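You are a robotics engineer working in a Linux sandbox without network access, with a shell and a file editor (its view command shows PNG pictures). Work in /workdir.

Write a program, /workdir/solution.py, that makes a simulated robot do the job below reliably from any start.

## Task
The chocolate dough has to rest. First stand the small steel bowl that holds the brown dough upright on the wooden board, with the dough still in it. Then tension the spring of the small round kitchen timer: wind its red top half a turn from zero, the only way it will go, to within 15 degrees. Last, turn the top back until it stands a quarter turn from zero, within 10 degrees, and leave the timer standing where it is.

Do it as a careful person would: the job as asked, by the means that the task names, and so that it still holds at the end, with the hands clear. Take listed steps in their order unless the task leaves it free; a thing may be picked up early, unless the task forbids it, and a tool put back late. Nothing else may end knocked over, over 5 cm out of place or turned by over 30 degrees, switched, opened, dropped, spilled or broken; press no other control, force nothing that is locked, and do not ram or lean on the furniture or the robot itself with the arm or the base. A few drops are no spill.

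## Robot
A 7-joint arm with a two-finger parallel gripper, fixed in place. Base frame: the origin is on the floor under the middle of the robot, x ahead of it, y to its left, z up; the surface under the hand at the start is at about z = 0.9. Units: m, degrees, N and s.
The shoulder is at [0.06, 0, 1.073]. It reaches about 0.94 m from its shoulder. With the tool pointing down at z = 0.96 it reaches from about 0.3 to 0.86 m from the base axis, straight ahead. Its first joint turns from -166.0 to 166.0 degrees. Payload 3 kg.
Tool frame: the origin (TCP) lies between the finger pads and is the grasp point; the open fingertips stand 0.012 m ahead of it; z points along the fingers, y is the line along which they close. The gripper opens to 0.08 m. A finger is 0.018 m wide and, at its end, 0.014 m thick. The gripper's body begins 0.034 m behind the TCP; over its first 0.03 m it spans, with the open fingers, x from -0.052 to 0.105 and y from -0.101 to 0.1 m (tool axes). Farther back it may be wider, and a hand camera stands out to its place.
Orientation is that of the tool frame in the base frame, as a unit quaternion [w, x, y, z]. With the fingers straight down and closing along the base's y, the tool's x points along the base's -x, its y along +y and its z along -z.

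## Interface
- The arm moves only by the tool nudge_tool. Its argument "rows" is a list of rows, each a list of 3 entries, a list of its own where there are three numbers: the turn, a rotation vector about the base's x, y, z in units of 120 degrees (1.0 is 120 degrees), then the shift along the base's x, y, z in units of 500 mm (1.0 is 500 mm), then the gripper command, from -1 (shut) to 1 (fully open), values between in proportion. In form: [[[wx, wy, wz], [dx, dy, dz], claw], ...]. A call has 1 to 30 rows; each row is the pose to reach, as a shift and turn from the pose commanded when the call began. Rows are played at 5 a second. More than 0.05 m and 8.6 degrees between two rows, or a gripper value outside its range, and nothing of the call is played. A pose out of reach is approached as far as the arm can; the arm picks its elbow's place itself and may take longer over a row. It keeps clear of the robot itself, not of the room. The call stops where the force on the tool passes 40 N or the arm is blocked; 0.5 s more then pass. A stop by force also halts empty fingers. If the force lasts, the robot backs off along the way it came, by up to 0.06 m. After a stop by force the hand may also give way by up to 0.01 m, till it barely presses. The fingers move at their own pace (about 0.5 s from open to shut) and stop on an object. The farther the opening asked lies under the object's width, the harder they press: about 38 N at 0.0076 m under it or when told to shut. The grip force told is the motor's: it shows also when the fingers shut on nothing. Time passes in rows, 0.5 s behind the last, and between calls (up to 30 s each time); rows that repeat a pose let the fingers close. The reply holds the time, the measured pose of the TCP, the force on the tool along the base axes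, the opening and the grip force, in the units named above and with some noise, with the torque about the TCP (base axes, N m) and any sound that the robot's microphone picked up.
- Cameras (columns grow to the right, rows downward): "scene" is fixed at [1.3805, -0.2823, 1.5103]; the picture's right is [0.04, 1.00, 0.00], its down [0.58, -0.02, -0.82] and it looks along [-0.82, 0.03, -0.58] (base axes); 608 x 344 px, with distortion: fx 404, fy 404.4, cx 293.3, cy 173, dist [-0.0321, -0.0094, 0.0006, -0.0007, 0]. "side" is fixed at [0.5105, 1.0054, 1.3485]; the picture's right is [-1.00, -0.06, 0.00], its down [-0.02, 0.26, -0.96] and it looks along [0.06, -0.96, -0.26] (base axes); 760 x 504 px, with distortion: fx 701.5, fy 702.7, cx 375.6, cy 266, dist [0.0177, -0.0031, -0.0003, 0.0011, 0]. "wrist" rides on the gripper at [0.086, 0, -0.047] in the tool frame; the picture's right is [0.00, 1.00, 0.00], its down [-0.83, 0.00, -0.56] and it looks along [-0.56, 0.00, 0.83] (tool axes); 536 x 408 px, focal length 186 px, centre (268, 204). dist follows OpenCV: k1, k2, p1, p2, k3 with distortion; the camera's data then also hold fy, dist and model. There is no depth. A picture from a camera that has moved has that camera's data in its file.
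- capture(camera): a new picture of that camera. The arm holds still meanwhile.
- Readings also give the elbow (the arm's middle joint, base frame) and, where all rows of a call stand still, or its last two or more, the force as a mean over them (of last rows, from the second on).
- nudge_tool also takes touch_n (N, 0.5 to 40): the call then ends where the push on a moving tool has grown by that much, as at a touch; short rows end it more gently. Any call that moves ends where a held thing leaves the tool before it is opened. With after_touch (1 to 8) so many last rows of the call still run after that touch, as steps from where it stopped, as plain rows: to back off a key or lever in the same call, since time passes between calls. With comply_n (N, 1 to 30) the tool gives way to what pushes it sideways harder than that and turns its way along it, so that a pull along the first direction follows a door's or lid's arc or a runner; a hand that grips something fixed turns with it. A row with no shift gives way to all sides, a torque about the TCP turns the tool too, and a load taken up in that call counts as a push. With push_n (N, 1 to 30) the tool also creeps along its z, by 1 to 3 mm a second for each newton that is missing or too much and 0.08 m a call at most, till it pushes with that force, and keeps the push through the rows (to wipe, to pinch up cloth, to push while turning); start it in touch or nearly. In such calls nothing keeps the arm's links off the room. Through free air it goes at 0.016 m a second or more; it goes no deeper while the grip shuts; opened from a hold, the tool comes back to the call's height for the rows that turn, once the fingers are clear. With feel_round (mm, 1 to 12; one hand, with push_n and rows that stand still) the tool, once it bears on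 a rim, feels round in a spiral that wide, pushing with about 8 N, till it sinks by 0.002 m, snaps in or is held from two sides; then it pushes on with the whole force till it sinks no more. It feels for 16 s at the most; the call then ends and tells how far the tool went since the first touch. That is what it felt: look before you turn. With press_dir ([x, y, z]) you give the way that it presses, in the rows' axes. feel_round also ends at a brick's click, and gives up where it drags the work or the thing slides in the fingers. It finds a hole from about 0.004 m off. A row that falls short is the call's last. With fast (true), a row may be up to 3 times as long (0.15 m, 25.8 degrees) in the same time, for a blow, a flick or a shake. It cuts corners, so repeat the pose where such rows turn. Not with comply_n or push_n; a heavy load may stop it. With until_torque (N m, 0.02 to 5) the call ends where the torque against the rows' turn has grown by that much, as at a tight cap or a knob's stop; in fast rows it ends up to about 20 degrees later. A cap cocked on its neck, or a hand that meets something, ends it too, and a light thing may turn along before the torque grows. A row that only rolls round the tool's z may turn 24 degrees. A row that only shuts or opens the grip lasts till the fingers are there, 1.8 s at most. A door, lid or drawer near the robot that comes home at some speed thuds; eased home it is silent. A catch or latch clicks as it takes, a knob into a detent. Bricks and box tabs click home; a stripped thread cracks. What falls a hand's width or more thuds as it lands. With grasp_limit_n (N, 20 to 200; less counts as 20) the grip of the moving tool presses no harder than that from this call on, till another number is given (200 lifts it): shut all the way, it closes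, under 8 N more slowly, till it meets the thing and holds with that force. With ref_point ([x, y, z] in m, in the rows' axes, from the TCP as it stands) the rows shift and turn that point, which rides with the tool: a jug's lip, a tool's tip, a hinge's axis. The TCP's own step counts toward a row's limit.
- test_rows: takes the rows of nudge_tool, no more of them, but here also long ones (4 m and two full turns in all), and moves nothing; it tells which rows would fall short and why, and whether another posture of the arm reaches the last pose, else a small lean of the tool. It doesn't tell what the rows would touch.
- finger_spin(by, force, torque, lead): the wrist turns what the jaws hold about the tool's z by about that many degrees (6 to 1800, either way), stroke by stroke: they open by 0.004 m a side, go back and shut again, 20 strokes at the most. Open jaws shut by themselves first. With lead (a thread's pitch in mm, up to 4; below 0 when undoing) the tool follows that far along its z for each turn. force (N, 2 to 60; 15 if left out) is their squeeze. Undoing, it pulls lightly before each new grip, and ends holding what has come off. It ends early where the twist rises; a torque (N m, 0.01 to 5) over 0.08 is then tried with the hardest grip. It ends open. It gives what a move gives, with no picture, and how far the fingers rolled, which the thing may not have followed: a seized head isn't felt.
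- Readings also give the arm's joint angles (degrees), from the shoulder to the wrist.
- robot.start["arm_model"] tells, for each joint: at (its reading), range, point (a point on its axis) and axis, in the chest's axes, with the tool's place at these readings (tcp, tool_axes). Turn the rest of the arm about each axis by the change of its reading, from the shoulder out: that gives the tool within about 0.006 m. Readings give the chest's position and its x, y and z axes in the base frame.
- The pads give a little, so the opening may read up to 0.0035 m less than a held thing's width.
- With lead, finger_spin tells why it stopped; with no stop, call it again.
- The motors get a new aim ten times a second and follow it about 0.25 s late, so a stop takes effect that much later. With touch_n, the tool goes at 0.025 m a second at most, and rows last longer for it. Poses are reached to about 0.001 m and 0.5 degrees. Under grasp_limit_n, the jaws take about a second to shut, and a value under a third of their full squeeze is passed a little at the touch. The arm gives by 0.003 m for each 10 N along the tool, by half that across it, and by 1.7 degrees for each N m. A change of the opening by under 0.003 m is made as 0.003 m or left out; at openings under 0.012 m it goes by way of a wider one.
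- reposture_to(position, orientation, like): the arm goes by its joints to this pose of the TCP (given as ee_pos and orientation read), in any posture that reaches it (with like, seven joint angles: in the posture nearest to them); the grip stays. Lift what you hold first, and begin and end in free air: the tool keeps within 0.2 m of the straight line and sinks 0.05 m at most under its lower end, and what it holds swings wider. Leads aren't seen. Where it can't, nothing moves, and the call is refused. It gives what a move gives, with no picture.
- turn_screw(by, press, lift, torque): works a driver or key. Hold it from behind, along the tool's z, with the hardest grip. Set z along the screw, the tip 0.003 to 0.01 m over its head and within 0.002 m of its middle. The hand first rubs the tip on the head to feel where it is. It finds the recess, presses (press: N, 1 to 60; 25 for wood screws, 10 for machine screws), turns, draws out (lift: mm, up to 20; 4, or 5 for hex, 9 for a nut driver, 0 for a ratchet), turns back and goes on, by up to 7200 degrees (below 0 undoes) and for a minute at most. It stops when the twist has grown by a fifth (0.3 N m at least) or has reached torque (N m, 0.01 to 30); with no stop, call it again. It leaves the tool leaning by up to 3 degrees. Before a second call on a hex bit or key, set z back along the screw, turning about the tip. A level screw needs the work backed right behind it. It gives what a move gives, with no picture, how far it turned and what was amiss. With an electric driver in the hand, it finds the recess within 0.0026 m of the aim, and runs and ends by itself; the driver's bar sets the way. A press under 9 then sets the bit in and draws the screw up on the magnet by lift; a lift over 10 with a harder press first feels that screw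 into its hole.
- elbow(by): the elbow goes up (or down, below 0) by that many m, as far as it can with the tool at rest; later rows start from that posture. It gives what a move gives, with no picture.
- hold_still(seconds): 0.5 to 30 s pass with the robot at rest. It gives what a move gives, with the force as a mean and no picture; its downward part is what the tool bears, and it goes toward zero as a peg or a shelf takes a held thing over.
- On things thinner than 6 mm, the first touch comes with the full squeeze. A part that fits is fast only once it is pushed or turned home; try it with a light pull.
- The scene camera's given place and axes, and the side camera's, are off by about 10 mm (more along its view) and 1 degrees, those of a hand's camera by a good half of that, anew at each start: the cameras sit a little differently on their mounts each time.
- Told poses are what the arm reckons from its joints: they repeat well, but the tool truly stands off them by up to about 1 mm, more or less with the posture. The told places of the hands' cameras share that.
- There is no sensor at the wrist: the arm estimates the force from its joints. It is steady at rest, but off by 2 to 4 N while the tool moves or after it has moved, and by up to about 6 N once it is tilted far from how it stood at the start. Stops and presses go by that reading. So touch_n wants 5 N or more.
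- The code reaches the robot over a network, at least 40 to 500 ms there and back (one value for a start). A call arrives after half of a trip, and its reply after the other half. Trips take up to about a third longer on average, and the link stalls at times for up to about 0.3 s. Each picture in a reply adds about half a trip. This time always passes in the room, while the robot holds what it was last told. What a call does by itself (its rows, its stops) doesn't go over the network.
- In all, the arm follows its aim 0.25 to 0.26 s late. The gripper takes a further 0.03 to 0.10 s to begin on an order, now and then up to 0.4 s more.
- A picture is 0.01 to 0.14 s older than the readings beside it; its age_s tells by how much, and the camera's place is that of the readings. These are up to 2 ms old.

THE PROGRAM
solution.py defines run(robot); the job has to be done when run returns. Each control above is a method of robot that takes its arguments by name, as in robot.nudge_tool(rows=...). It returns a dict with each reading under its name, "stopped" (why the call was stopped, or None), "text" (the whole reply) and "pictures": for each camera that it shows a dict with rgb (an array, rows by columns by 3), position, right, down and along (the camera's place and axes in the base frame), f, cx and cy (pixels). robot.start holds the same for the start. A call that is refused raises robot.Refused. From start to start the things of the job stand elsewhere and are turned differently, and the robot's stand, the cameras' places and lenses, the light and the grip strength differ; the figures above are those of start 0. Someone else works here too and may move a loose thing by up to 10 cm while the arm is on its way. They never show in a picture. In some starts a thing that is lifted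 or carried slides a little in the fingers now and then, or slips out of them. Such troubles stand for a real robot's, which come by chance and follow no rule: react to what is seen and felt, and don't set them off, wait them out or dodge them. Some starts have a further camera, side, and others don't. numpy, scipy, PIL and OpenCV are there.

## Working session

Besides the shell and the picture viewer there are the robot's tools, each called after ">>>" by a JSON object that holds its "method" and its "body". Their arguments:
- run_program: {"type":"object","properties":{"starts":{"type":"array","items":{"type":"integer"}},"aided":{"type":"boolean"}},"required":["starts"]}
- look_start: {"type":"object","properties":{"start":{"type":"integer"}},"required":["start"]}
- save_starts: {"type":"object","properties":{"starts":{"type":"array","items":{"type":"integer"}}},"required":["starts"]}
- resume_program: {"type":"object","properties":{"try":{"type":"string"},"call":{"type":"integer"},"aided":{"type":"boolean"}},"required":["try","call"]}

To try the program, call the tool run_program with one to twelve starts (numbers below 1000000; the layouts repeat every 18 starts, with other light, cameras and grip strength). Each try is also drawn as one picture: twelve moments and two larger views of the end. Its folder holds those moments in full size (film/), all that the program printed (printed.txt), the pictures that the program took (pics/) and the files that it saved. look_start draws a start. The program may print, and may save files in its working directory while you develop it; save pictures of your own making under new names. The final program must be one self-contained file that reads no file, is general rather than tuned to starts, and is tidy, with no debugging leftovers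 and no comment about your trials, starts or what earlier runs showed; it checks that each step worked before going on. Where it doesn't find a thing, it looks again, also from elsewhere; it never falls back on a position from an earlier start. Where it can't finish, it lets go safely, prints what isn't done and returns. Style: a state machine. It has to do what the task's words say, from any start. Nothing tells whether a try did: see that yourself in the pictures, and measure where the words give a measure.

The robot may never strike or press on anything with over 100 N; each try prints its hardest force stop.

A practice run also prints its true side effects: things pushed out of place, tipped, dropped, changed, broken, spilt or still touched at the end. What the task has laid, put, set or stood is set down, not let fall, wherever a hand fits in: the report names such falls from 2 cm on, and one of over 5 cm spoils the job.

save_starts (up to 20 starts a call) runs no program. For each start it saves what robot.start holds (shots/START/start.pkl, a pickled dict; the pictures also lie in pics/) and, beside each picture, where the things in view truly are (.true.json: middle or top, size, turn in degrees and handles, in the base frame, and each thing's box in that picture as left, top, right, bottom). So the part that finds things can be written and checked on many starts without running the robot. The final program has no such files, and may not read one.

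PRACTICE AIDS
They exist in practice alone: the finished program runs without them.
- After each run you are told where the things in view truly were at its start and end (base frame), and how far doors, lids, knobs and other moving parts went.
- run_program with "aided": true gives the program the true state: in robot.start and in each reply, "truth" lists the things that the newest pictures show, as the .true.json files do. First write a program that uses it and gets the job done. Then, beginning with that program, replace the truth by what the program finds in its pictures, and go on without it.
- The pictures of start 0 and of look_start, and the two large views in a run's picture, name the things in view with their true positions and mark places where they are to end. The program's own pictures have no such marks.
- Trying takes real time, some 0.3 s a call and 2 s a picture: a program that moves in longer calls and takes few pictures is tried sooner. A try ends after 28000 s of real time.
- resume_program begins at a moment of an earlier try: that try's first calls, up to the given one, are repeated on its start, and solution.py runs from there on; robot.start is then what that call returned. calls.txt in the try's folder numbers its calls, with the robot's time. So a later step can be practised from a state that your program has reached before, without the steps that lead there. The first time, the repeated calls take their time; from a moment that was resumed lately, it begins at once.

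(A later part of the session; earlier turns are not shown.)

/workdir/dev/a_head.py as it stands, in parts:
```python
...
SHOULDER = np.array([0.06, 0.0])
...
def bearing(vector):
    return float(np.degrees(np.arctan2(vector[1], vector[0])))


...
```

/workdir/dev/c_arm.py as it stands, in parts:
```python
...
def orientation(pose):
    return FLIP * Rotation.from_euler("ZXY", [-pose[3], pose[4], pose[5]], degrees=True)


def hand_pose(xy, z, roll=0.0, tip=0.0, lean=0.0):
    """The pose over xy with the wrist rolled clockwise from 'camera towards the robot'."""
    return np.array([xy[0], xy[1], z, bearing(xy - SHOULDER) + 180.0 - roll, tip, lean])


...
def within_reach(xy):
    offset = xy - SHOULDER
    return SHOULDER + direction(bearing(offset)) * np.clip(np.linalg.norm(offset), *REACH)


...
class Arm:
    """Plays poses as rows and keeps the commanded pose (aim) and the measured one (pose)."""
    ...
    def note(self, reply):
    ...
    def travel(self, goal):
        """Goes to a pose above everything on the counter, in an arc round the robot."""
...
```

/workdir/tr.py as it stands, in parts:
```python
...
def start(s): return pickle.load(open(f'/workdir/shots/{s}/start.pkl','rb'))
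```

View /tmp/a.png

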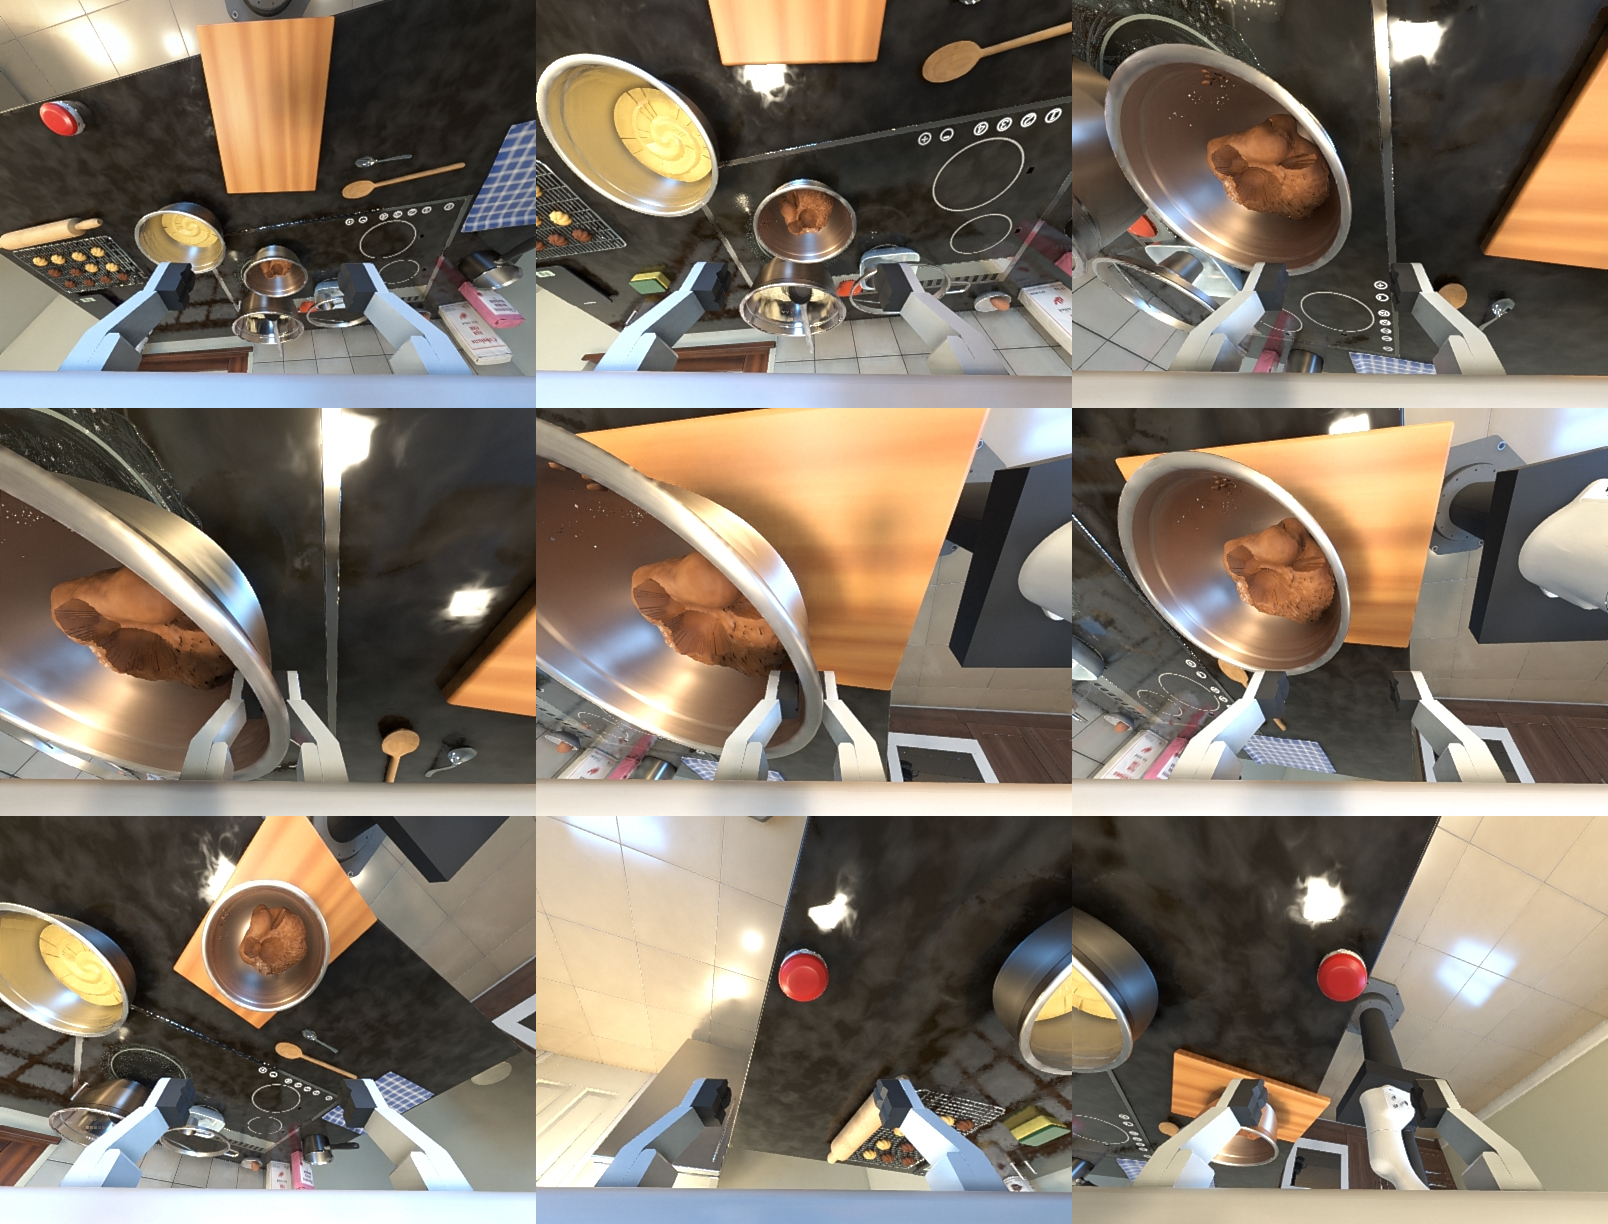

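>>> {"method": "run_program", "body": {"starts": [45,46,47,48,49,50,51,52,53], "aided": true}}

```text
start 45: the program ran to its end; ended at 173 s after 115 calls; force stops 0; side effects: none; picture: runs/013_start45/film.png
truly, at the start (base frame, m): small steel bowl middle [0.657, 0.571, 0.959], turned -45.0 degrees; wooden pastry board middle [0.309, 0.355, 0.908], turned 45.0 degrees; dial middle [0.448, 0.082, 0.948], turned to 0.0 degrees (shut 0.0, open 355.0); teaspoon middle [0.211, 0.602, 0.907], turned -51.0 degrees; wooden spoon middle [0.226, 0.679, 0.908], turned -41.0 degrees; hob plus key middle [0.402, 0.678, 0.903], slid to -0.0 (shut 0.0, open 0.002); hob minus key middle [0.374, 0.706, 0.903], slid to -0.0 (shut 0.0, open 0.002); right ring key middle [0.332, 0.749, 0.903], slid to -0.0 (shut 0.0, open 0.002); middle ring key middle [0.303, 0.777, 0.903], slid to -0.0 (shut 0.0, open 0.002); front left ring key middle [0.275, 0.805, 0.903], slid to -0.0 (shut 0.0, open 0.002); chocolate dough middle [0.651, 0.571, 0.94]; back left ring key middle [0.247, 0.834, 0.903], slid to -0.0 (shut 0.0, open 0.002)
truly, at the end (base frame, m): small steel bowl middle [0.309, 0.358, 0.961], turned -32.0 degrees; wooden pastry board middle [0.309, 0.355, 0.908], turned 45.0 degrees; dial middle [0.447, 0.084, 0.948], turned to 84.5 degrees (shut 0.0, open 355.0); kitchen timer middle [0.447, 0.084, 0.917], turned 12.0 degrees; medium steel bowl middle [0.674, 0.275, 0.952], turned -45.0 degrees; chocolate dough middle [0.303, 0.354, 0.942]; vanilla batter middle [0.678, 0.274, 0.916]
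truly, parts that move: dial turns from 0 (shut) to 355 (open) degrees: 0 at the start, 0 to 181.4 on the way, 84.5 at the end; hob plus key slides from 0 (shut) to 2 (open) mm: -0 at the start, -0 to -0 on the way, -0 at the end; hob minus key slides from 0 (shut) to 2 (open) mm: -0 at the start, -0 to -0 on the way, -0 at the end; right ring key slides from 0 (shut) to 2 (open) mm: -0 at the start, -0 to -0 on the way, -0 at the end; middle ring key slides from 0 (shut) to 2 (open) mm: -0 at the start, -0 to -0 on the way, -0 at the end; front left ring key slides from 0 (shut) to 2 (open) mm: -0 at the start, -0 to -0 on the way, -0 at the end; back left ring key slides from 0 (shut) to 2 (open) mm: -0 at the start, -0 to -0 on the way, -0 at the end
tilt 1 4 op 0.0047 w -5.0 28.9 0.989
tilt 4 op 0.0049 w -4.9 swing 0 [0.    0.002] 0.989
down False 0.9792 0.0 1
swing 0.0 -165.0 90.0
 F 22.3 21.4 dz -0.0001 181.2 14.0
 F 19.3 19.5 dz -0.0001 86.6 12.0

start 46: the program crashed; ended at 5 s after 4 calls; force stops 0; side effects: none; picture: runs/013_start46/film.png
truly, at the start (base frame, m): small steel bowl middle [0.061, 0.868, 0.959], turned 0.0 degrees; wooden pastry board middle [-0.008, 0.493, 0.908], turned 10.0 degrees; dial middle [0.237, 0.493, 0.948], turned to 0.0 degrees (shut 0.0, open 355.0); teaspoon middle [-0.27, 0.575, 0.907], turned -6.0 degrees; wooden spoon middle [-0.32, 0.64, 0.908], turned 4.0 degrees; kitchen timer middle [0.237, 0.493, 0.917], turned 71.0 degrees
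truly, at the end (base frame, m): small steel bowl middle [0.061, 0.868, 0.959], turned 0.0 degrees; wooden pastry board middle [-0.008, 0.493, 0.908], turned 10.0 degrees; dial middle [0.237, 0.493, 0.948], turned to 0.0 degrees (shut 0.0, open 355.0); teaspoon middle [-0.27, 0.575, 0.907], turned -6.0 degrees; wooden spoon middle [-0.32, 0.64, 0.908], turned 4.0 degrees; kitchen timer middle [0.237, 0.493, 0.917], turned 71.0 degrees; hob plus key middle [-0.195, 0.764, 0.903], slid to -0.0 (shut 0.0, open 0.002); hob minus key middle [-0.235, 0.764, 0.903], slid to -0.0 (shut 0.0, open 0.002)
truly, parts that move: dial turns from 0 (shut) to 355 (open) degrees: 0 at the start, 0 to 0 on the way, 0 at the end; hob plus key slides from 0 (shut) to 2 (open) mm: -0 at the start, -0 to -0 on the way, -0 at the end; hob minus key slides from 0 (shut) to 2 (open) mm: -0 at the start, -0 to -0 on the way, -0 at the end
STOP ov None [-8.30000e-02  4.16000e-01  1.18600e+00  2.15022e+02 -0.00000e+00
  0.00000e+00] [3.6, -82.3, 50.4, 117.4, 61.7, 120.0, 20.7]
STOP ob None [-6.90000e-02  4.79000e-01  1.19200e+00  2.25795e+02  4.50000e-02
 -1.06000e-01] [-6.3, -78.9, 54.1, 107.3, 65.9, 119.4, 10.5]
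Traceback (most recent call last):
  File "solution.py", line 286, in run
    c=xy(B); top=T[B]['foot_top_z'][1]; f=choose_facing(c,top,obs()); g=wall_pose(c,top,f); a.claw=HALF_OPEN
                                                              ~~~^^
  File "solution.py", line 280, in <lambda>
    obs=lambda:[Round(xy('medium steel bowl'),1.004,BATTER_RADIUS),Round(xy('dial'),.962,TIMER_RADIUS)]
                      ~~^^^^^^^^^^^^^^^^^^^^^
  File "solution.py", line 279, in <lambda>
    xy=lambda n:np.array(T[n]['centre'][:2])
                         ~^^^
KeyError: 'medium steel bowl'

start 47: the program ran to its end; ended at 191 s after 115 calls; force stops 0; side effects: none; picture: runs/013_start47/film.png
truly, at the start (base frame, m): small steel bowl middle [0.657, 0.571, 0.959], turned -45.0 degrees; wooden pastry board middle [0.309, 0.355, 0.908], turned 45.0 degrees; dial middle [0.527, 0.024, 0.948], turned to 0.0 degrees (shut 0.0, open 355.0); teaspoon middle [0.211, 0.602, 0.907], turned -51.0 degrees; wooden spoon middle [0.226, 0.679, 0.908], turned -41.0 degrees; hob plus key middle [0.402, 0.678, 0.903], slid to -0.0 (shut 0.0, open 0.002); hob minus key middle [0.374, 0.707, 0.903], slid to -0.0 (shut 0.0, open 0.002); medium steel bowl middle [0.674, 0.275, 0.952], turned -45.0 degrees
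truly, at the end (base frame, m): small steel bowl middle [0.309, 0.358, 0.961], turned -31.0 degrees; wooden pastry board middle [0.309, 0.355, 0.908], turned 45.0 degrees; dial middle [0.526, 0.026, 0.948], turned to 81.7 degrees (shut 0.0, open 355.0); kitchen timer middle [0.526, 0.026, 0.917], turned -111.0 degrees; medium steel bowl middle [0.674, 0.275, 0.952], turned -45.0 degrees; vanilla batter middle [0.678, 0.274, 0.916]
truly, parts that move: dial turns from 0 (shut) to 355 (open) degrees: 0 at the start, 0 to 180.7 on the way, 81.7 at the end; hob plus key slides from 0 (shut) to 2 (open) mm: -0 at the start, -0 to -0 on the way, -0 at the end; hob minus key slides from 0 (shut) to 2 (open) mm: -0 at the start, -0 to -0 on the way, -0 at the end; right ring key slides from 0 (shut) to 2 (open) mm: -0 at the start, -0 to -0 on the way, -0 at the end; middle ring key slides from 0 (shut) to 2 (open) mm: -0 at the start, -0 to -0 on the way, -0 at the end
tilt 1 4 op 0.0042 w -4.8 41.0 0.989
tilt 4 op 0.0042 w -4.1 swing 0 [-0.001  0.002] 0.986
down False 0.9814 -4.4 2
swing 0.0 -165.0 90.0
 F 21.2 17.4 dz 0.0 180.5 -109.0
 F 21.5 21.6 dz 0.0001 84.2 -111.0

start 48: the program ran to its end; ended at 244 s after 149 calls; force stops 0; side effects: none; picture: runs/013_start48/film.png
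truly, at the start (base frame, m): small steel bowl middle [0.111, 0.868, 0.959], turned 0.0 degrees; wooden pastry board middle [0.024, 0.414, 0.908], turned -178.0 degrees; dial middle [0.517, 0.581, 0.948], turned to 0.0 degrees (shut 0.0, open 355.0); kitchen timer middle [0.517, 0.581, 0.917], turned -6.0 degrees
truly, at the end (base frame, m): small steel bowl middle [0.019, 0.413, 0.961], turned -28.0 degrees; wooden pastry board middle [0.024, 0.414, 0.908], turned -178.0 degrees; dial middle [0.518, 0.58, 0.948], turned to 77.8 degrees (shut 0.0, open 355.0); kitchen timer middle [0.518, 0.58, 0.917], turned -10.0 degrees; medium steel bowl middle [0.332, 0.671, 0.952], turned 0.0 degrees; vanilla batter middle [0.336, 0.673, 0.916]; vanilla petit four middle [0.697, 0.71, 0.926], turned 0.0 degrees; rolling pin middle [0.8, 0.6, 0.928], turned 2.0 degrees; vanilla petit four middle [0.703, 0.792, 0.926], turned 148.0 degrees; vanilla petit four middle [0.779, 0.717, 0.926], turned 37.0 degrees; chocolate petit four middle [0.7, 0.85, 0.926], turned -64.0 degrees; vanilla petit four middle [0.781, 0.78, 0.926], turned -175.0 degrees
truly, parts that move: dial turns from 0 (shut) to 355 (open) degrees: 0 at the start, 0 to 175.5 on the way, 77.8 at the end; hob plus key slides from 0 (shut) to 2 (open) mm: -0 at the start, -0 to -0 on the way, -0 at the end; hob minus key slides from 0 (shut) to 2 (open) mm: -0 at the start, -0 to -0 on the way, -0 at the end; right ring key slides from 0 (shut) to 2 (open) mm: -0 at the start, -0 to -0 on the way, -0 at the end; middle ring key slides from 0 (shut) to 2 (open) mm: -0 at the start, -0 to -0 on the way, -0 at the end; front left ring key slides from 0 (shut) to 2 (open) mm: -0 at the start, -0 to -0 on the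 way, -0 at the end; back left ring key slides from 0 (shut) to 2 (open) mm: -0 at the start, -0 to -0 on the way, -0 at the end; top right drawer unit drawer slides from 0 (shut) to 475 (open) mm: 0 at the start, 0 to 0 on the way, 0 at the end
tilt 1 2 op 0.0036 w -8.1 40.1 0.985
tilt 2 op 0.0036 w -8.3 swing -40 [-0.005 -0.001] 0.986
down False 0.9809 -4.3 1
swing 0.0 -137.5 -67.5
 F 14.5 17.1 dz 0.0002 175.2 -9.0
 F 14.0 13.8 dz 0.0 80.2 -10.0

start 49: the program ran to its end; ended at 217 s after 117 calls; force stops 0; side effects: none; picture: runs/013_start49/film.png
truly, at the start (base frame, m): small steel bowl middle [0.918, -0.161, 0.959], turned -90.0 degrees; wooden pastry board middle [0.459, -0.075, 0.908], turned -177.0 degrees; dial middle [0.4, -0.592, 0.948], turned to 0.0 degrees (shut 0.0, open 355.0); medium steel bowl middle [0.721, -0.382, 0.952], turned -90.0 degrees; vanilla batter middle [0.723, -0.386, 0.916]; kitchen timer middle [0.4, -0.592, 0.917], turned -161.0 degrees
truly, at the end (base frame, m): small steel bowl middle [0.458, -0.078, 0.961], turned -142.0 degrees; wooden pastry board middle [0.459, -0.075, 0.908], turned -177.0 degrees; dial middle [0.4, -0.592, 0.948], turned to 81.7 degrees (shut 0.0, open 355.0); kitchen timer middle [0.4, -0.592, 0.917], turned -162.0 degrees; rolling pin middle [0.65, -0.85, 0.928], turned -88.0 degrees
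truly, parts that move: dial turns from 0 (shut) to 355 (open) degrees: 0 at the start, 0 to 179.2 on the way, 81.7 at the end; hob plus key slides from 0 (shut) to 2 (open) mm: -0 at the start, -0 to -0 on the way, -0 at the end; hob minus key slides from 0 (shut) to 2 (open) mm: -0 at the start, -0 to -0 on the way, -0 at the end; right ring key slides from 0 (shut) to 2 (open) mm: -0 at the start, -0 to -0 on the way, -0 at the end; middle ring key slides from 0 (shut) to 2 (open) mm: -0 at the start, -0 to -0 on the way, -0 at the end
STOP ob None [ 7.61000e-01 -1.32000e-01  1.22200e+00  1.69445e+02  1.04000e-01
 -1.25000e-01] [-5.2, 47.0, -18.3, 25.4, 13.9, 108.3, -2.8]
tilt 1 4 op 0.01 w -5.7 21.0 0.977
tilt 6 op 0.0106 w -7.4 swing -50 [-0.003  0.001] 0.975
down False 0.9785 -4.3 3
swing 0.0 -165.0 90.0
 F 15.6 17.5 dz 0.0 179.0 -162.0
 F 16.6 14.4 dz 0.0 84.4 -162.0

start 50: the program ran to its end; ended at 180 s after 114 calls; force stops 0; side effects: none; picture: runs/013_start50/film.png
truly, at the start (base frame, m): small steel bowl middle [0.061, 0.868, 0.959], turned 0.0 degrees; wooden pastry board middle [0.019, 0.466, 0.908], turned 0.0 degrees; dial middle [0.451, 0.499, 0.948], turned to 0.0 degrees (shut 0.0, open 355.0); kitchen timer middle [0.451, 0.499, 0.917], turned -160.0 degrees; medium steel bowl middle [0.282, 0.671, 0.952], turned 0.0 degrees; vanilla batter middle [0.286, 0.673, 0.916]
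truly, at the end (base frame, m): small steel bowl middle [0.019, 0.467, 0.961], turned 5.0 degrees; wooden pastry board middle [0.019, 0.466, 0.908], turned 0.0 degrees; dial middle [0.452, 0.498, 0.948], turned to 83.9 degrees (shut 0.0, open 355.0); kitchen timer middle [0.452, 0.498, 0.917], turned -160.0 degrees; medium steel bowl middle [0.282, 0.671, 0.952], turned 0.0 degrees; vanilla batter middle [0.286, 0.673, 0.916]; vanilla petit four middle [0.647, 0.71, 0.926], turned 0.0 degrees; rolling pin middle [0.75, 0.6, 0.928], turned 2.0 degrees; vanilla petit four middle [0.729, 0.717, 0.926], turned 37.0 degrees; vanilla petit four middle [0.653, 0.792, 0.926], turned 148.0 degrees
truly, parts that move: dial turns from 0 (shut) to 355 (open) degrees: 0 at the start, 0 to 180.2 on the way, 83.9 at the end; hob plus key slides from 0 (shut) to 2 (open) mm: -0 at the start, -0 to -0 on the way, -0 at the end; hob minus key slides from 0 (shut) to 2 (open) mm: -0 at the start, -0 to -0 on the way, -0 at the end; right ring key slides from 0 (shut) to 2 (open) mm: -0 at the start, -0 to -0 on the way, -0 at the end; middle ring key slides from 0 (shut) to 2 (open) mm: -0 at the start, -0 to -0 on the way, -0 at the end
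STOP pre None [ 6.00000e-02  7.16000e-01  1.21900e+00  2.70161e+02  2.44000e-01
 -4.05000e-01] [97.6, 47.1, -24.5, 26.8, 18.4, 107.5, -4.0]
tilt 1 4 op 0.0048 w -6.7 29.9 0.989
tilt 4 op 0.005 w -5.7 swing 0 [0.    0.001] 0.989
down False 0.9794 -3.9 1
swing 0.0 -165.0 77.5
 F 16.8 16.9 dz -0.0002 179.9 -160.0
 F 18.0 15.0 dz 0.0 86.1 -160.0

start 51: the program ran to its end; ended at 213 s after 146 calls; force stops 0; side effects: none; picture: runs/013_start51/film.png
truly, at the start (base frame, m): small steel bowl middle [0.161, 0.868, 0.959], turned 0.0 degrees; wooden pastry board middle [0.068, 0.47, 0.908], turned 90.0 degrees; dial middle [0.334, 0.463, 0.948], turned to 0.0 degrees (shut 0.0, open 355.0); teaspoon middle [-0.176, 0.575, 0.907], turned -6.0 degrees; wooden spoon middle [-0.22, 0.64, 0.908], turned 4.0 degrees
truly, at the end (base frame, m): small steel bowl middle [0.065, 0.471, 0.961], turned 8.0 degrees; wooden pastry board middle [0.068, 0.47, 0.908], turned 90.0 degrees; dial middle [0.334, 0.462, 0.948], turned to 80.9 degrees (shut 0.0, open 355.0); kitchen timer middle [0.334, 0.462, 0.917], turned 131.0 degrees; medium steel bowl middle [0.382, 0.671, 0.952], turned 0.0 degrees; vanilla batter middle [0.386, 0.673, 0.916]; chocolate dough middle [0.062, 0.465, 0.942]
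truly, parts that move: dial turns from 0 (shut) to 355 (open) degrees: 0 at the start, 0 to 176.9 on the way, 80.9 at the end; hob plus key slides from 0 (shut) to 2 (open) mm: -0 at the start, -0 to -0 on the way, -0 at the end; hob minus key slides from 0 (shut) to 2 (open) mm: -0 at the start, -0 to -0 on the way, -0 at the end; right ring key slides from 0 (shut) to 2 (open) mm: -0 at the start, -0 to -0 on the way, -0 at the end; middle ring key slides from 0 (shut) to 2 (open) mm: -0 at the start, -0 to -0 on the way, -0 at the end; front left ring key slides from 0 (shut) to 2 (open) mm: -0 at the start, -0 to -0 on the way, -0 at the end
STOP ob None [ 1.39000e-01  7.09000e-01  1.22200e+00  2.63353e+02 -7.60000e-02
  8.60000e-02] [78.5, 47.0, 17.4, 25.4, -13.3, 108.5, 2.9]
tilt 1 1 op 0.0028 w -8.1 40.7 0.985
tilt 2 op 0.0028 w -6.5 swing 0 [-0.004 -0.001] 0.985
down False 0.9796 -3.9 2
swing 0.0 -57.5 22.5
 F 19.4 18.3 dz 0.0001 176.6 131.0
 F 18.7 16.2 dz -0.0003 83.3 131.0

start 52: the program crashed; ended at 5 s after 4 calls; force stops 0; side effects: none; picture: runs/013_start52/film.png
truly, at the start (base frame, m): small steel bowl middle [0.111, 0.818, 0.959], turned 0.0 degrees; wooden pastry board middle [0.018, 0.42, 0.908], turned 90.0 degrees; dial middle [0.374, 0.408, 0.948], turned to 0.0 degrees (shut 0.0, open 355.0); teaspoon middle [-0.226, 0.525, 0.907], turned -6.0 degrees; wooden spoon middle [-0.27, 0.59, 0.908], turned 4.0 degrees; right ring key middle [-0.245, 0.714, 0.903], slid to -0.0 (shut 0.0, open 0.002); middle ring key middle [-0.285, 0.714, 0.903], slid to -0.0 (shut 0.0, open 0.002); hob minus key middle [-0.185, 0.714, 0.903], slid to -0.0 (shut 0.0, open 0.002); front left ring key middle [-0.325, 0.714, 0.903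], slid to -0.0 (shut 0.0, open 0.002); hob plus key middle [-0.145, 0.714, 0.903], slid to -0.0 (shut 0.0, open 0.002); back left ring key middle [-0.365, 0.714, 0.903], slid to -0.0 (shut 0.0, open 0.002); hob power key middle [-0.425, 0.714, 0.903], slid to -0.0 (shut 0.0, open 0.002)
truly, at the end (base frame, m): small steel bowl middle [0.111, 0.818, 0.959], turned 0.0 degrees; wooden pastry board middle [0.018, 0.42, 0.908], turned 90.0 degrees; dial middle [0.374, 0.408, 0.948], turned to 0.0 degrees (shut 0.0, open 355.0); teaspoon middle [-0.226, 0.525, 0.907], turned -6.0 degrees; wooden spoon middle [-0.27, 0.59, 0.908], turned 4.0 degrees; hob plus key middle [-0.145, 0.714, 0.903], slid to -0.0 (shut 0.0, open 0.002); hob minus key middle [-0.185, 0.714, 0.903], slid to -0.0 (shut 0.0, open 0.002); right ring key middle [-0.245, 0.714, 0.903], slid to -0.0 (shut 0.0, open 0.002); middle ring key middle [-0.285, 0.714, 0.903], slid to -0.0 (shut 0.0, open 0.002)
truly, parts that move: dial turns from 0 (shut) to 355 (open) degrees: 0 at the start, 0 to 0 on the way, 0 at the end; right ring key slides from 0 (shut) to 2 (open) mm: -0 at the start, -0 to -0 on the way, -0 at the end; middle ring key slides from 0 (shut) to 2 (open) mm: -0 at the start, -0 to -0 on the way, -0 at the end; hob minus key slides from 0 (shut) to 2 (open) mm: -0 at the start, -0 to -0 on the way, -0 at the end; front left ring key slides from 0 (shut) to 2 (open) mm: -0 at the start, -0 to -0 on the way, -0 at the end; hob plus key slides from 0 (shut) to 2 (open) mm: -0 at the start, -0 to -0 on the way, -0 at the end; back left ring key slides from 0 (shut) to 2 (open) mm: -0 at the start, -0 to -0 on the way, -0 at the end; hob power key slides from 0 (shut) to 2 (open) mm: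 -0 at the start, -0 to -0 on the way, -0 at the end
STOP ov None [-1.00000e-01  4.78000e-01  1.22300e+00  2.28774e+02  4.70000e-02
 -1.04000e-01] [-5.6, -75.8, 52.9, 101.4, 65.3, 121.6, 12.2]
STOP ob None [-9.9000e-02  4.7900e-01  1.2220e+00  2.2903e+02  1.5200e-01 -5.7000e-02] [-5.8, -75.7, 53.0, 101.2, 65.2, 121.5, 11.9]
Traceback (most recent call last):
  File "solution.py", line 286, in run
    c=xy(B); top=T[B]['foot_top_z'][1]; f=choose_facing(c,top,obs()); g=wall_pose(c,top,f); a.claw=HALF_OPEN
                                                              ~~~^^
  File "solution.py", line 280, in <lambda>
    obs=lambda:[Round(xy('medium steel bowl'),1.004,BATTER_RADIUS),Round(xy('dial'),.962,TIMER_RADIUS)]
                      ~~^^^^^^^^^^^^^^^^^^^^^
  File "solution.py", line 279, in <lambda>
    xy=lambda n:np.array(T[n]['centre'][:2])
                         ~^^^
KeyError: 'medium steel bowl'

start 53: the program ran to its end; ended at 230 s after 146 calls; force stops 0; side effects: none; picture: runs/013_start53/film.png
truly, at the start (base frame, m): small steel bowl middle [0.111, 0.818, 0.959], turned 0.0 degrees; wooden pastry board middle [0.018, 0.42, 0.908], turned 90.0 degrees; dial middle [0.26, 0.439, 0.948], turned to 0.0 degrees (shut 0.0, open 355.0); teaspoon middle [-0.226, 0.525, 0.907], turned -6.0 degrees; wooden spoon middle [-0.27, 0.59, 0.908], turned 4.0 degrees; kitchen timer middle [0.26, 0.439, 0.917], turned 108.0 degrees
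truly, at the end (base frame, m): small steel bowl middle [0.015, 0.422, 0.961], turned -16.0 degrees; wooden pastry board middle [0.018, 0.42, 0.908], turned 90.0 degrees; dial middle [0.259, 0.438, 0.948], turned to 77.2 degrees (shut 0.0, open 355.0); kitchen timer middle [0.259, 0.438, 0.917], turned 104.0 degrees; medium steel bowl middle [0.332, 0.621, 0.952], turned 0.0 degrees; vanilla batter middle [0.336, 0.623, 0.916]; chocolate dough middle [0.01, 0.417, 0.942]
truly, parts that move: dial turns from 0 (shut) to 355 (open) degrees: 0 at the start, 0 to 178.6 on the way, 77.2 at the end; hob plus key slides from 0 (shut) to 2 (open) mm: -0 at the start, -0 to -0 on the way, -0 at the end; hob minus key slides from 0 (shut) to 2 (open) mm: -0 at the start, -0 to -0 on the way, -0 at the end; right ring key slides from 0 (shut) to 2 (open) mm: -0 at the start, -0 to -0 on the way, -0 at the end; middle ring key slides from 0 (shut) to 2 (open) mm: -0 at the start, -0 to -0 on the way, -0 at the end; front left ring key slides from 0 (shut) to 2 (open) mm: -0 at the start, -0 to -0 on the way, -0 at the end
tilt 1 2 op 0.0043 w -7.4 29.7 0.986
tilt 3 op 0.0038 w -7.5 swing -30 [-0.004  0.001] 0.985
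down False 0.9813 -3.3 2
swing 0.0 -32.5 27.5
 F 22.8 22.8 dz 0.0 177.5 107.0
 F 22.9 20.0 dz 0.0002 79.8 104.0
```

```bash
cd /workdir; cat runs/013_start46/calls.txt; cat > dev/e8.py <<'E'
def run(robot):
    a=Arm(robot); T={t['name']:t for t in robot.start['truth']}
    print(robot.start['joint angles'],robot.start['elbow'],a.pose.round(2))
    g=hand_pose(within_reach(np.array(T['wooden pastry board']['centre'][:2])),1.3)
    x,y,z,w=orientation(g).as_quat()
    try:
        r=robot.reposture_to(position=g[:3].tolist(),orientation=[w,x,y,z],like=[bearing(g[:2]-SHOULDER),-20,0,110,0,90,0]); print(r['text'])
    except robot.Refused as e: print('REF',e)
E
cat dev/a_head.py dev/c_arm.py dev/e8.py > solution.py
```

```text
1 3.1 s nudge_tool
2 3.2 s capture
3 4.4 s nudge_tool
4 4.5 s capture
```

>>> {"method": "run_program", "body": {"starts": [46,52], "aided": true}}

```text
start 46: the program ran to its end; ended at 0 s after 1 calls; force stops 0; side effects: none; picture: runs/014_start46/film.png
truly, at the start (base frame, m): small steel bowl middle [0.061, 0.868, 0.959], turned 0.0 degrees; wooden pastry board middle [-0.008, 0.493, 0.908], turned 10.0 degrees; dial middle [0.237, 0.493, 0.948], turned to 0.0 degrees (shut 0.0, open 355.0); teaspoon middle [-0.27, 0.575, 0.907], turned -6.0 degrees; wooden spoon middle [-0.32, 0.64, 0.908], turned 4.0 degrees; kitchen timer middle [0.237, 0.493, 0.917], turned 71.0 degrees
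truly, at the end (base frame, m): small steel bowl middle [0.061, 0.868, 0.959], turned 0.0 degrees; wooden pastry board middle [-0.008, 0.493, 0.908], turned 10.0 degrees; dial middle [0.237, 0.493, 0.948], turned to 0.0 degrees (shut 0.0, open 355.0); teaspoon middle [-0.27, 0.575, 0.907], turned -6.0 degrees; wooden spoon middle [-0.32, 0.64, 0.908], turned 4.0 degrees; kitchen timer middle [0.237, 0.493, 0.917], turned 71.0 degrees
truly, parts that move: dial turns from 0 (shut) to 355 (open) degrees: 0 at the start, 0 to 0 on the way, 0 at the end
[48.6, -48.6, 52.3, 135.2, 36.9, 81.6, 82.9] [-0.1238, -0.1089, 1.32] [-1.10e-01  3.70e-01  1.12e+00  1.80e+02  0.00e+00  0.00e+00]
REF it found no way there; nothing moved

start 52: the program ran to its end; ended at 0 s after 1 calls; force stops 0; side effects: none; picture: runs/014_start52/film.png
truly, at the start (base frame, m): small steel bowl middle [0.111, 0.818, 0.959], turned 0.0 degrees; wooden pastry board middle [0.018, 0.42, 0.908], turned 90.0 degrees; dial middle [0.374, 0.408, 0.948], turned to 0.0 degrees (shut 0.0, open 355.0); teaspoon middle [-0.226, 0.525, 0.907], turned -6.0 degrees; wooden spoon middle [-0.27, 0.59, 0.908], turned 4.0 degrees; right ring key middle [-0.245, 0.714, 0.903], slid to -0.0 (shut 0.0, open 0.002); middle ring key middle [-0.285, 0.714, 0.903], slid to -0.0 (shut 0.0, open 0.002); hob minus key middle [-0.185, 0.714, 0.903], slid to -0.0 (shut 0.0, open 0.002); front left ring key middle [-0.325, 0.714, 0.903], slid to -0.0 (shut 0.0, open 0.002); hob plus key middle [-0.145, 0.714, 0.903], slid to -0.0 (shut 0.0, open 0.002); back left ring key middle [-0.365, 0.714, 0.903], slid to -0.0 (shut 0.0, open 0.002); hob power key middle [-0.425, 0.714, 0.903], slid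 to -0.0 (shut 0.0, open 0.002)
truly, at the end (base frame, m): small steel bowl middle [0.111, 0.818, 0.959], turned 0.0 degrees; wooden pastry board middle [0.018, 0.42, 0.908], turned 90.0 degrees; dial middle [0.374, 0.408, 0.948], turned to 0.0 degrees (shut 0.0, open 355.0); teaspoon middle [-0.226, 0.525, 0.907], turned -6.0 degrees; wooden spoon middle [-0.27, 0.59, 0.908], turned 4.0 degrees; right ring key middle [-0.245, 0.714, 0.903], slid to -0.0 (shut 0.0, open 0.002); middle ring key middle [-0.285, 0.714, 0.903], slid to -0.0 (shut 0.0, open 0.002); hob minus key middle [-0.185, 0.714, 0.903], slid to -0.0 (shut 0.0, open 0.002); front left ring key middle [-0.325, 0.714, 0.903], slid to -0.0 (shut 0.0, open 0.002); hob plus key middle [-0.145, 0.714, 0.903], slid to -0.0 (shut 0.0, open 0.002); back left ring key middle [-0.365, 0.714, 0.903], slid to -0.0 (shut 0.0, open 0.002); hob power key middle [-0.425, 0.714, 0.903], slid to -0.0 (shut 0.0, open 0.002)
truly, parts that move: dial turns from 0 (shut) to 355 (open) degrees: 0 at the start, 0 to 0 on the way, 0 at the end; right ring key slides from 0 (shut) to 2 (open) mm: -0 at the start, -0 to -0 on the way, -0 at the end; middle ring key slides from 0 (shut) to 2 (open) mm: -0 at the start, -0 to -0 on the way, -0 at the end; hob minus key slides from 0 (shut) to 2 (open) mm: -0 at the start, -0 to -0 on the way, -0 at the end; front left ring key slides from 0 (shut) to 2 (open) mm: -0 at the start, -0 to -0 on the way, -0 at the end; hob plus key slides from 0 (shut) to 2 (open) mm: -0 at the start, -0 to -0 on the way, -0 at the end; back left ring key slides from 0 (shut) to 2 (open) mm: -0 at the start, -0 to -0 on the way, -0 at the end; hob power key slides from 0 (shut) to 2 (open) mm: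 -0 at the start, -0 to -0 on the way, -0 at the end
[11.4, -52.8, 79.6, 97.8, 51.8, 93.4, 88.9] [-0.1941, 0.0308, 1.2761] [ -0.25   0.5    1.14 180.     0.     0.  ]
REF it found no way there; nothing moved
```

View /workdir/runs/013_start46/film.png

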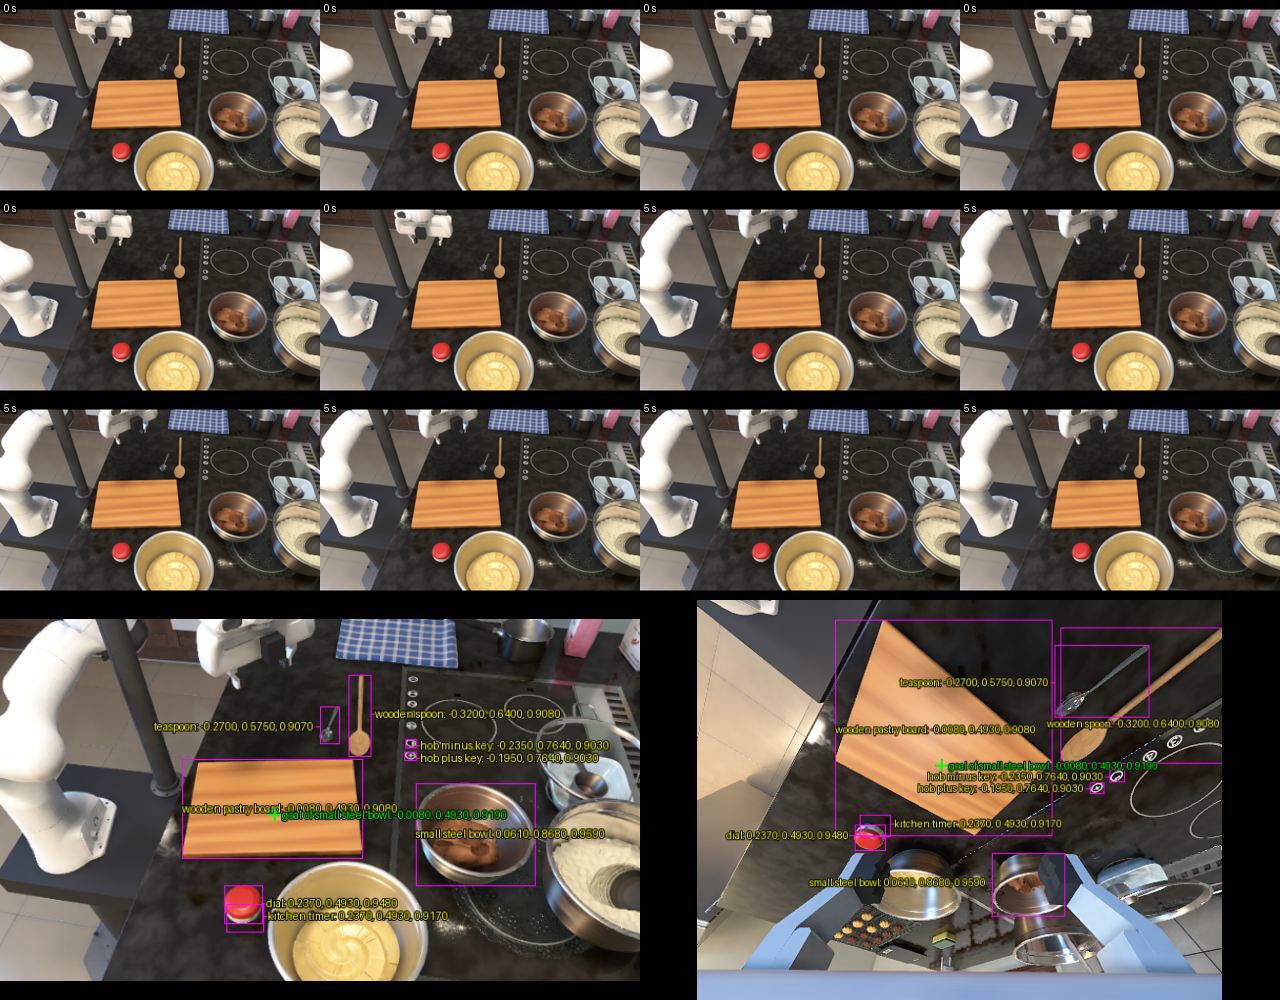

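```bash
cd /workdir; cat > dev/e8.py <<'E'
def run(robot):
    a=Arm(robot); T={t['name']:t for t in robot.start['truth']}
    def sh(tag,r): print(tag,r['t'],r['ee_pos'],r['joint angles'],r['elbow'],r['stopped'],[l for l in r['text'].split('\n') if not l.startswith(('t:','ee_pos','orient','contact_f','moment','opening','finger_f','joint','elbow:','chest'))])
    sh('start',robot.start)
    g=hand_pose(within_reach(np.array(T['wooden pastry board']['centre'][:2])),1.3)
    r=robot.elbow(by=.2); a.note(r); sh('elbow',r)
    p=g.copy(); p[2]=a.aim[2]; p[3]=a.aim[3]
    print(a.travel(p)); sh('over',a.reply)
    r=robot.elbow(by=.2); a.note(r); sh('elbow',r)
    print(a.travel(g)); sh('rolled',a.reply)
    r=robot.elbow(by=.2); a.note(r); sh('elbow',r)
    for roll in (-180,100,-180,100):
        print(a.travel(hand_pose(g[:2],1.05,roll))); sh('roll',a.reply)
    r=robot.elbow(by=.2); a.note(r); sh('elbow',r)
E
cat dev/a_head.py dev/c_arm.py dev/e8.py > solution.py
```

```text
(no output)
```

>>> {"method": "run_program", "body": {"starts": [46,52], "aided": true}}

```text
start 46: the program ran to its end; ended at 10 s after 10 calls; force stops 0; side effects: none; picture: runs/015_start46/film.png
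truly, at the start (base frame, m): small steel bowl middle [0.061, 0.868, 0.959], turned 0.0 degrees; wooden pastry board middle [-0.008, 0.493, 0.908], turned 10.0 degrees; dial middle [0.237, 0.493, 0.948], turned to 0.0 degrees (shut 0.0, open 355.0); teaspoon middle [-0.27, 0.575, 0.907], turned -6.0 degrees; wooden spoon middle [-0.32, 0.64, 0.908], turned 4.0 degrees; kitchen timer middle [0.237, 0.493, 0.917], turned 71.0 degrees
truly, at the end (base frame, m): small steel bowl middle [0.061, 0.868, 0.959], turned 0.0 degrees; wooden pastry board middle [-0.008, 0.493, 0.908], turned 10.0 degrees; dial middle [0.237, 0.493, 0.948], turned to 0.0 degrees (shut 0.0, open 355.0); kitchen timer middle [0.237, 0.493, 0.917], turned 71.0 degrees; teaspoon middle [-0.27, 0.575, 0.907], turned -6.0 degrees; wooden spoon middle [-0.32, 0.64, 0.908], turned 4.0 degrees; medium steel bowl middle [0.282, 0.671, 0.952], turned 0.0 degrees; hob plus key middle [-0.195, 0.764, 0.903], slid to -0.0 (shut 0.0, open 0.002); vanilla batter middle [0.286, 0.673, 0.916]; hob minus key middle [-0.235, 0.764, 0.903], slid to -0.0 (shut 0.0, open 0.002); chocolate dough middle [0.057, 0.864, 0.94]
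truly, parts that move: dial turns from 0 (shut) to 355 (open) degrees: 0 at the start, 0 to 0 on the way, 0 at the end; hob plus key slides from 0 (shut) to 2 (open) mm: -0 at the start, -0 to -0 on the way, -0 at the end; hob minus key slides from 0 (shut) to 2 (open) mm: -0 at the start, -0 to -0 on the way, -0 at the end
start 0.0 [-0.114, 0.3705, 1.1217] [48.6, -48.6, 52.3, 135.2, 36.9, 81.6, 82.9] [-0.1238, -0.1089, 1.32] None []
elbow 0.9 [-0.114, 0.3705, 1.1217] [48.6, -48.5, 52.3, 135.2, 36.9, 81.6, 82.9] [-0.1238, -0.1089, 1.32] None ['out of reach, approached as far as the arm can: row 1']
False
over 3.7 [-0.0208, 0.4816, 1.1222] [-7.1, -84.7, 59.0, 117.6, 69.4, 114.5, 49.3] [-0.2391, 0.109, 1.145] None ["out of reach, approached as far as the arm can: row 5 (row 5: the arm would meet the robot's body; short by 0.017 m and 0.0 degrees)"]
elbow 4.6 [-0.021, 0.4814, 1.1221] [-7.0, -84.7, 58.9, 117.7, 69.4, 114.4, 49.3] [-0.2402, 0.1081, 1.1439] None ['out of reach, approached as far as the arm can: row 1']
False
rolled 5.4 [-0.0209, 0.4814, 1.128] [-7.0, -83.8, 58.7, 117.0, 68.7, 114.3, 46.6] [-0.239, 0.1081, 1.15] None ["out of reach, approached as far as the arm can: row 1 (row 1: the arm would meet the robot's body; short by 0.007 m and 4.0 degrees)"]
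elbow 6.3 [-0.0209, 0.4815, 1.1279] [-7.0, -83.8, 58.7, 117.1, 68.7, 114.3, 46.7] [-0.239, 0.1081, 1.15] None ['out of reach, approached as far as the arm can: row 1']
False
roll 7.1 [-0.0204, 0.4829, 1.1276] [-6.8, -83.1, 59.1, 116.9, 68.3, 113.7, 42.6] [-0.2381, 0.1071, 1.153] None ["out of reach, approached as far as the arm can: row 1 (row 1: the arm would meet the robot's body; short by 0.0 m and 3.0 degrees)"]
False
roll 7.9 [-0.0191, 0.4828, 1.127] [-6.9, -83.2, 59.1, 117.0, 68.4, 113.6, 43.3] [-0.2381, 0.1081, 1.1531] None ["out of reach, approached as far as the arm can: row 1 (row 1: the arm would meet the robot's body; short by 0.007 m and 4.0 degrees)"]
False
roll 8.7 [-0.0194, 0.4829, 1.1268] [-6.7, -82.9, 59.3, 117.1, 68.2, 113.3, 41.5] [-0.2382, 0.1069, 1.1541] None ["out of reach, approached as far as the arm can: row 1 (row 1: the arm would meet the robot's body; short by 0.0 m and 6.0 degrees)"]
False
roll 9.5 [-0.0184, 0.4839, 1.1268] [-7.0, -82.9, 59.3, 116.9, 68.3, 113.3, 42.0] [-0.237, 0.108, 1.154] None ["out of reach, approached as far as the arm can: row 1 (row 1: the arm would meet the robot's body; short by 0.007 m and 5.0 degrees)"]
elbow 10.4 [-0.0185, 0.4839, 1.1268] [-7.0, -82.9, 59.3, 116.9, 68.3, 113.3, 42.0] [-0.237, 0.108, 1.154] None ['out of reach, approached as far as the arm can: row 1']

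start 52: the program ran to its end; ended at 12 s after 10 calls; force stops 0; side effects: none; picture: runs/015_start52/film.png
truly, at the start (base frame, m): small steel bowl middle [0.111, 0.818, 0.959], turned 0.0 degrees; wooden pastry board middle [0.018, 0.42, 0.908], turned 90.0 degrees; dial middle [0.374, 0.408, 0.948], turned to 0.0 degrees (shut 0.0, open 355.0); teaspoon middle [-0.226, 0.525, 0.907], turned -6.0 degrees; wooden spoon middle [-0.27, 0.59, 0.908], turned 4.0 degrees; right ring key middle [-0.245, 0.714, 0.903], slid to -0.0 (shut 0.0, open 0.002); middle ring key middle [-0.285, 0.714, 0.903], slid to -0.0 (shut 0.0, open 0.002); hob minus key middle [-0.185, 0.714, 0.903], slid to -0.0 (shut 0.0, open 0.002); front left ring key middle [-0.325, 0.714, 0.903], slid to -0.0 (shut 0.0, open 0.002); hob plus key middle [-0.145, 0.714, 0.903], slid to -0.0 (shut 0.0, open 0.002); back left ring key middle [-0.365, 0.714, 0.903], slid to -0.0 (shut 0.0, open 0.002); hob power key middle [-0.425, 0.714, 0.903], slid to -0.0 (shut 0.0, open 0.002)
truly, at the end (base frame, m): small steel bowl middle [0.111, 0.818, 0.959], turned 0.0 degrees; wooden pastry board middle [0.018, 0.42, 0.908], turned 90.0 degrees; dial middle [0.374, 0.408, 0.948], turned to 0.0 degrees (shut 0.0, open 355.0); teaspoon middle [-0.226, 0.525, 0.907], turned -6.0 degrees; wooden spoon middle [-0.27, 0.59, 0.908], turned 4.0 degrees; hob plus key middle [-0.145, 0.714, 0.903], slid to -0.0 (shut 0.0, open 0.002); hob minus key middle [-0.185, 0.714, 0.903], slid to -0.0 (shut 0.0, open 0.002); right ring key middle [-0.245, 0.714, 0.903], slid to -0.0 (shut 0.0, open 0.002); chocolate dough middle [0.107, 0.814, 0.94]; middle ring key middle [-0.285,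 0.714, 0.903], slid to -0.0 (shut 0.0, open 0.002); medium steel bowl middle [0.332, 0.621, 0.952], turned 0.0 degrees
truly, parts that move: dial turns from 0 (shut) to 355 (open) degrees: 0 at the start, 0 to 0 on the way, 0 at the end; right ring key slides from 0 (shut) to 2 (open) mm: -0 at the start, -0 to -0 on the way, -0 at the end; middle ring key slides from 0 (shut) to 2 (open) mm: -0 at the start, -0 to -0 on the way, -0 at the end; hob minus key slides from 0 (shut) to 2 (open) mm: -0 at the start, -0 to -0 on the way, -0 at the end; front left ring key slides from 0 (shut) to 2 (open) mm: -0 at the start, -0 to -0 on the way, -0 at the end; hob plus key slides from 0 (shut) to 2 (open) mm: -0 at the start, -0 to -0 on the way, -0 at the end; back left ring key slides from 0 (shut) to 2 (open) mm: -0 at the start, -0 to -0 on the way, -0 at the end; hob power key slides from 0 (shut) to 2 (open) mm: -0 at the start, -0 to -0 on the way, -0 at the end
start 0.0 [-0.2499, 0.5008, 1.1425] [11.4, -52.8, 79.6, 97.8, 51.8, 93.4, 88.9] [-0.1941, 0.0308, 1.2761] None []
elbow 1.0 [-0.2499, 0.5008, 1.1424] [11.4, -52.8, 79.6, 97.8, 51.8, 93.4, 88.9] [-0.1941, 0.0308, 1.2761] None ['out of reach, approached as far as the arm can: row 1']
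False
over 3.9 [-0.0284, 0.4475, 1.1425] [-6.6, -89.6, 52.9, 120.3, 68.8, 121.1, 47.0] [-0.246, 0.1019, 1.1249] None ["out of reach, approached as far as the arm can: row 7 (row 7: the arm would meet the robot's body; short by 0.022 m and 0.0 degrees)"]
elbow 5.0 [-0.0286, 0.4477, 1.1425] [-6.7, -89.6, 52.9, 120.2, 68.8, 121.2, 47.0] [-0.246, 0.1019, 1.1249] None ['out of reach, approached as far as the arm can: row 1']
False
rolled 6.0 [-0.0286, 0.4477, 1.1425] [-6.6, -89.6, 52.9, 120.2, 68.8, 121.2, 47.0] [-0.246, 0.1019, 1.1249] None ["out of reach, approached as far as the arm can: row 1 (row 1: the arm would meet the robot's body; short by 0.013 m and 7.0 degrees)"]
elbow 7.1 [-0.0286, 0.4477, 1.1425] [-6.7, -89.6, 52.9, 120.2, 68.8, 121.2, 47.0] [-0.246, 0.1019, 1.1249] None ['out of reach, approached as far as the arm can: row 1']
False
roll 8.0 [-0.0286, 0.4477, 1.1425] [-6.6, -89.6, 52.9, 120.2, 68.8, 121.2, 47.0] [-0.246, 0.1019, 1.1249] None ["out of reach, approached as far as the arm can: row 1 (row 1: the arm would meet the robot's body; short by 0.002 m and 7.0 degrees)"]
False
roll 9.0 [-0.0286, 0.4477, 1.1425] [-6.6, -89.6, 52.9, 120.2, 68.8, 121.2, 47.0] [-0.246, 0.1019, 1.1249] None ["out of reach, approached as far as the arm can: row 1 (row 1: the arm would meet the robot's body; short by 0.03 m and 2.0 degrees)"]
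False
roll 9.9 [-0.0286, 0.4477, 1.1425] [-6.6, -89.6, 52.9, 120.2, 68.8, 121.2, 47.0] [-0.246, 0.1019, 1.1249] None ["out of reach, approached as far as the arm can: row 1 (row 1: the arm would meet the robot's body; short by 0.002 m and 7.0 degrees)"]
False
roll 10.9 [-0.0286, 0.4477, 1.1425] [-6.6, -89.6, 52.9, 120.2, 68.8, 121.2, 47.0] [-0.246, 0.1019, 1.1249] None ["out of reach, approached as far as the arm can: row 1 (row 1: the arm would meet the robot's body; short by 0.03 m and 2.0 degrees)"]
elbow 12.1 [-0.0286, 0.4477, 1.1425] [-6.6, -89.6, 52.9, 120.2, 68.8, 121.2, 47.0] [-0.246, 0.1019, 1.1249] None ['out of reach, approached as far as the arm can: row 1']
```

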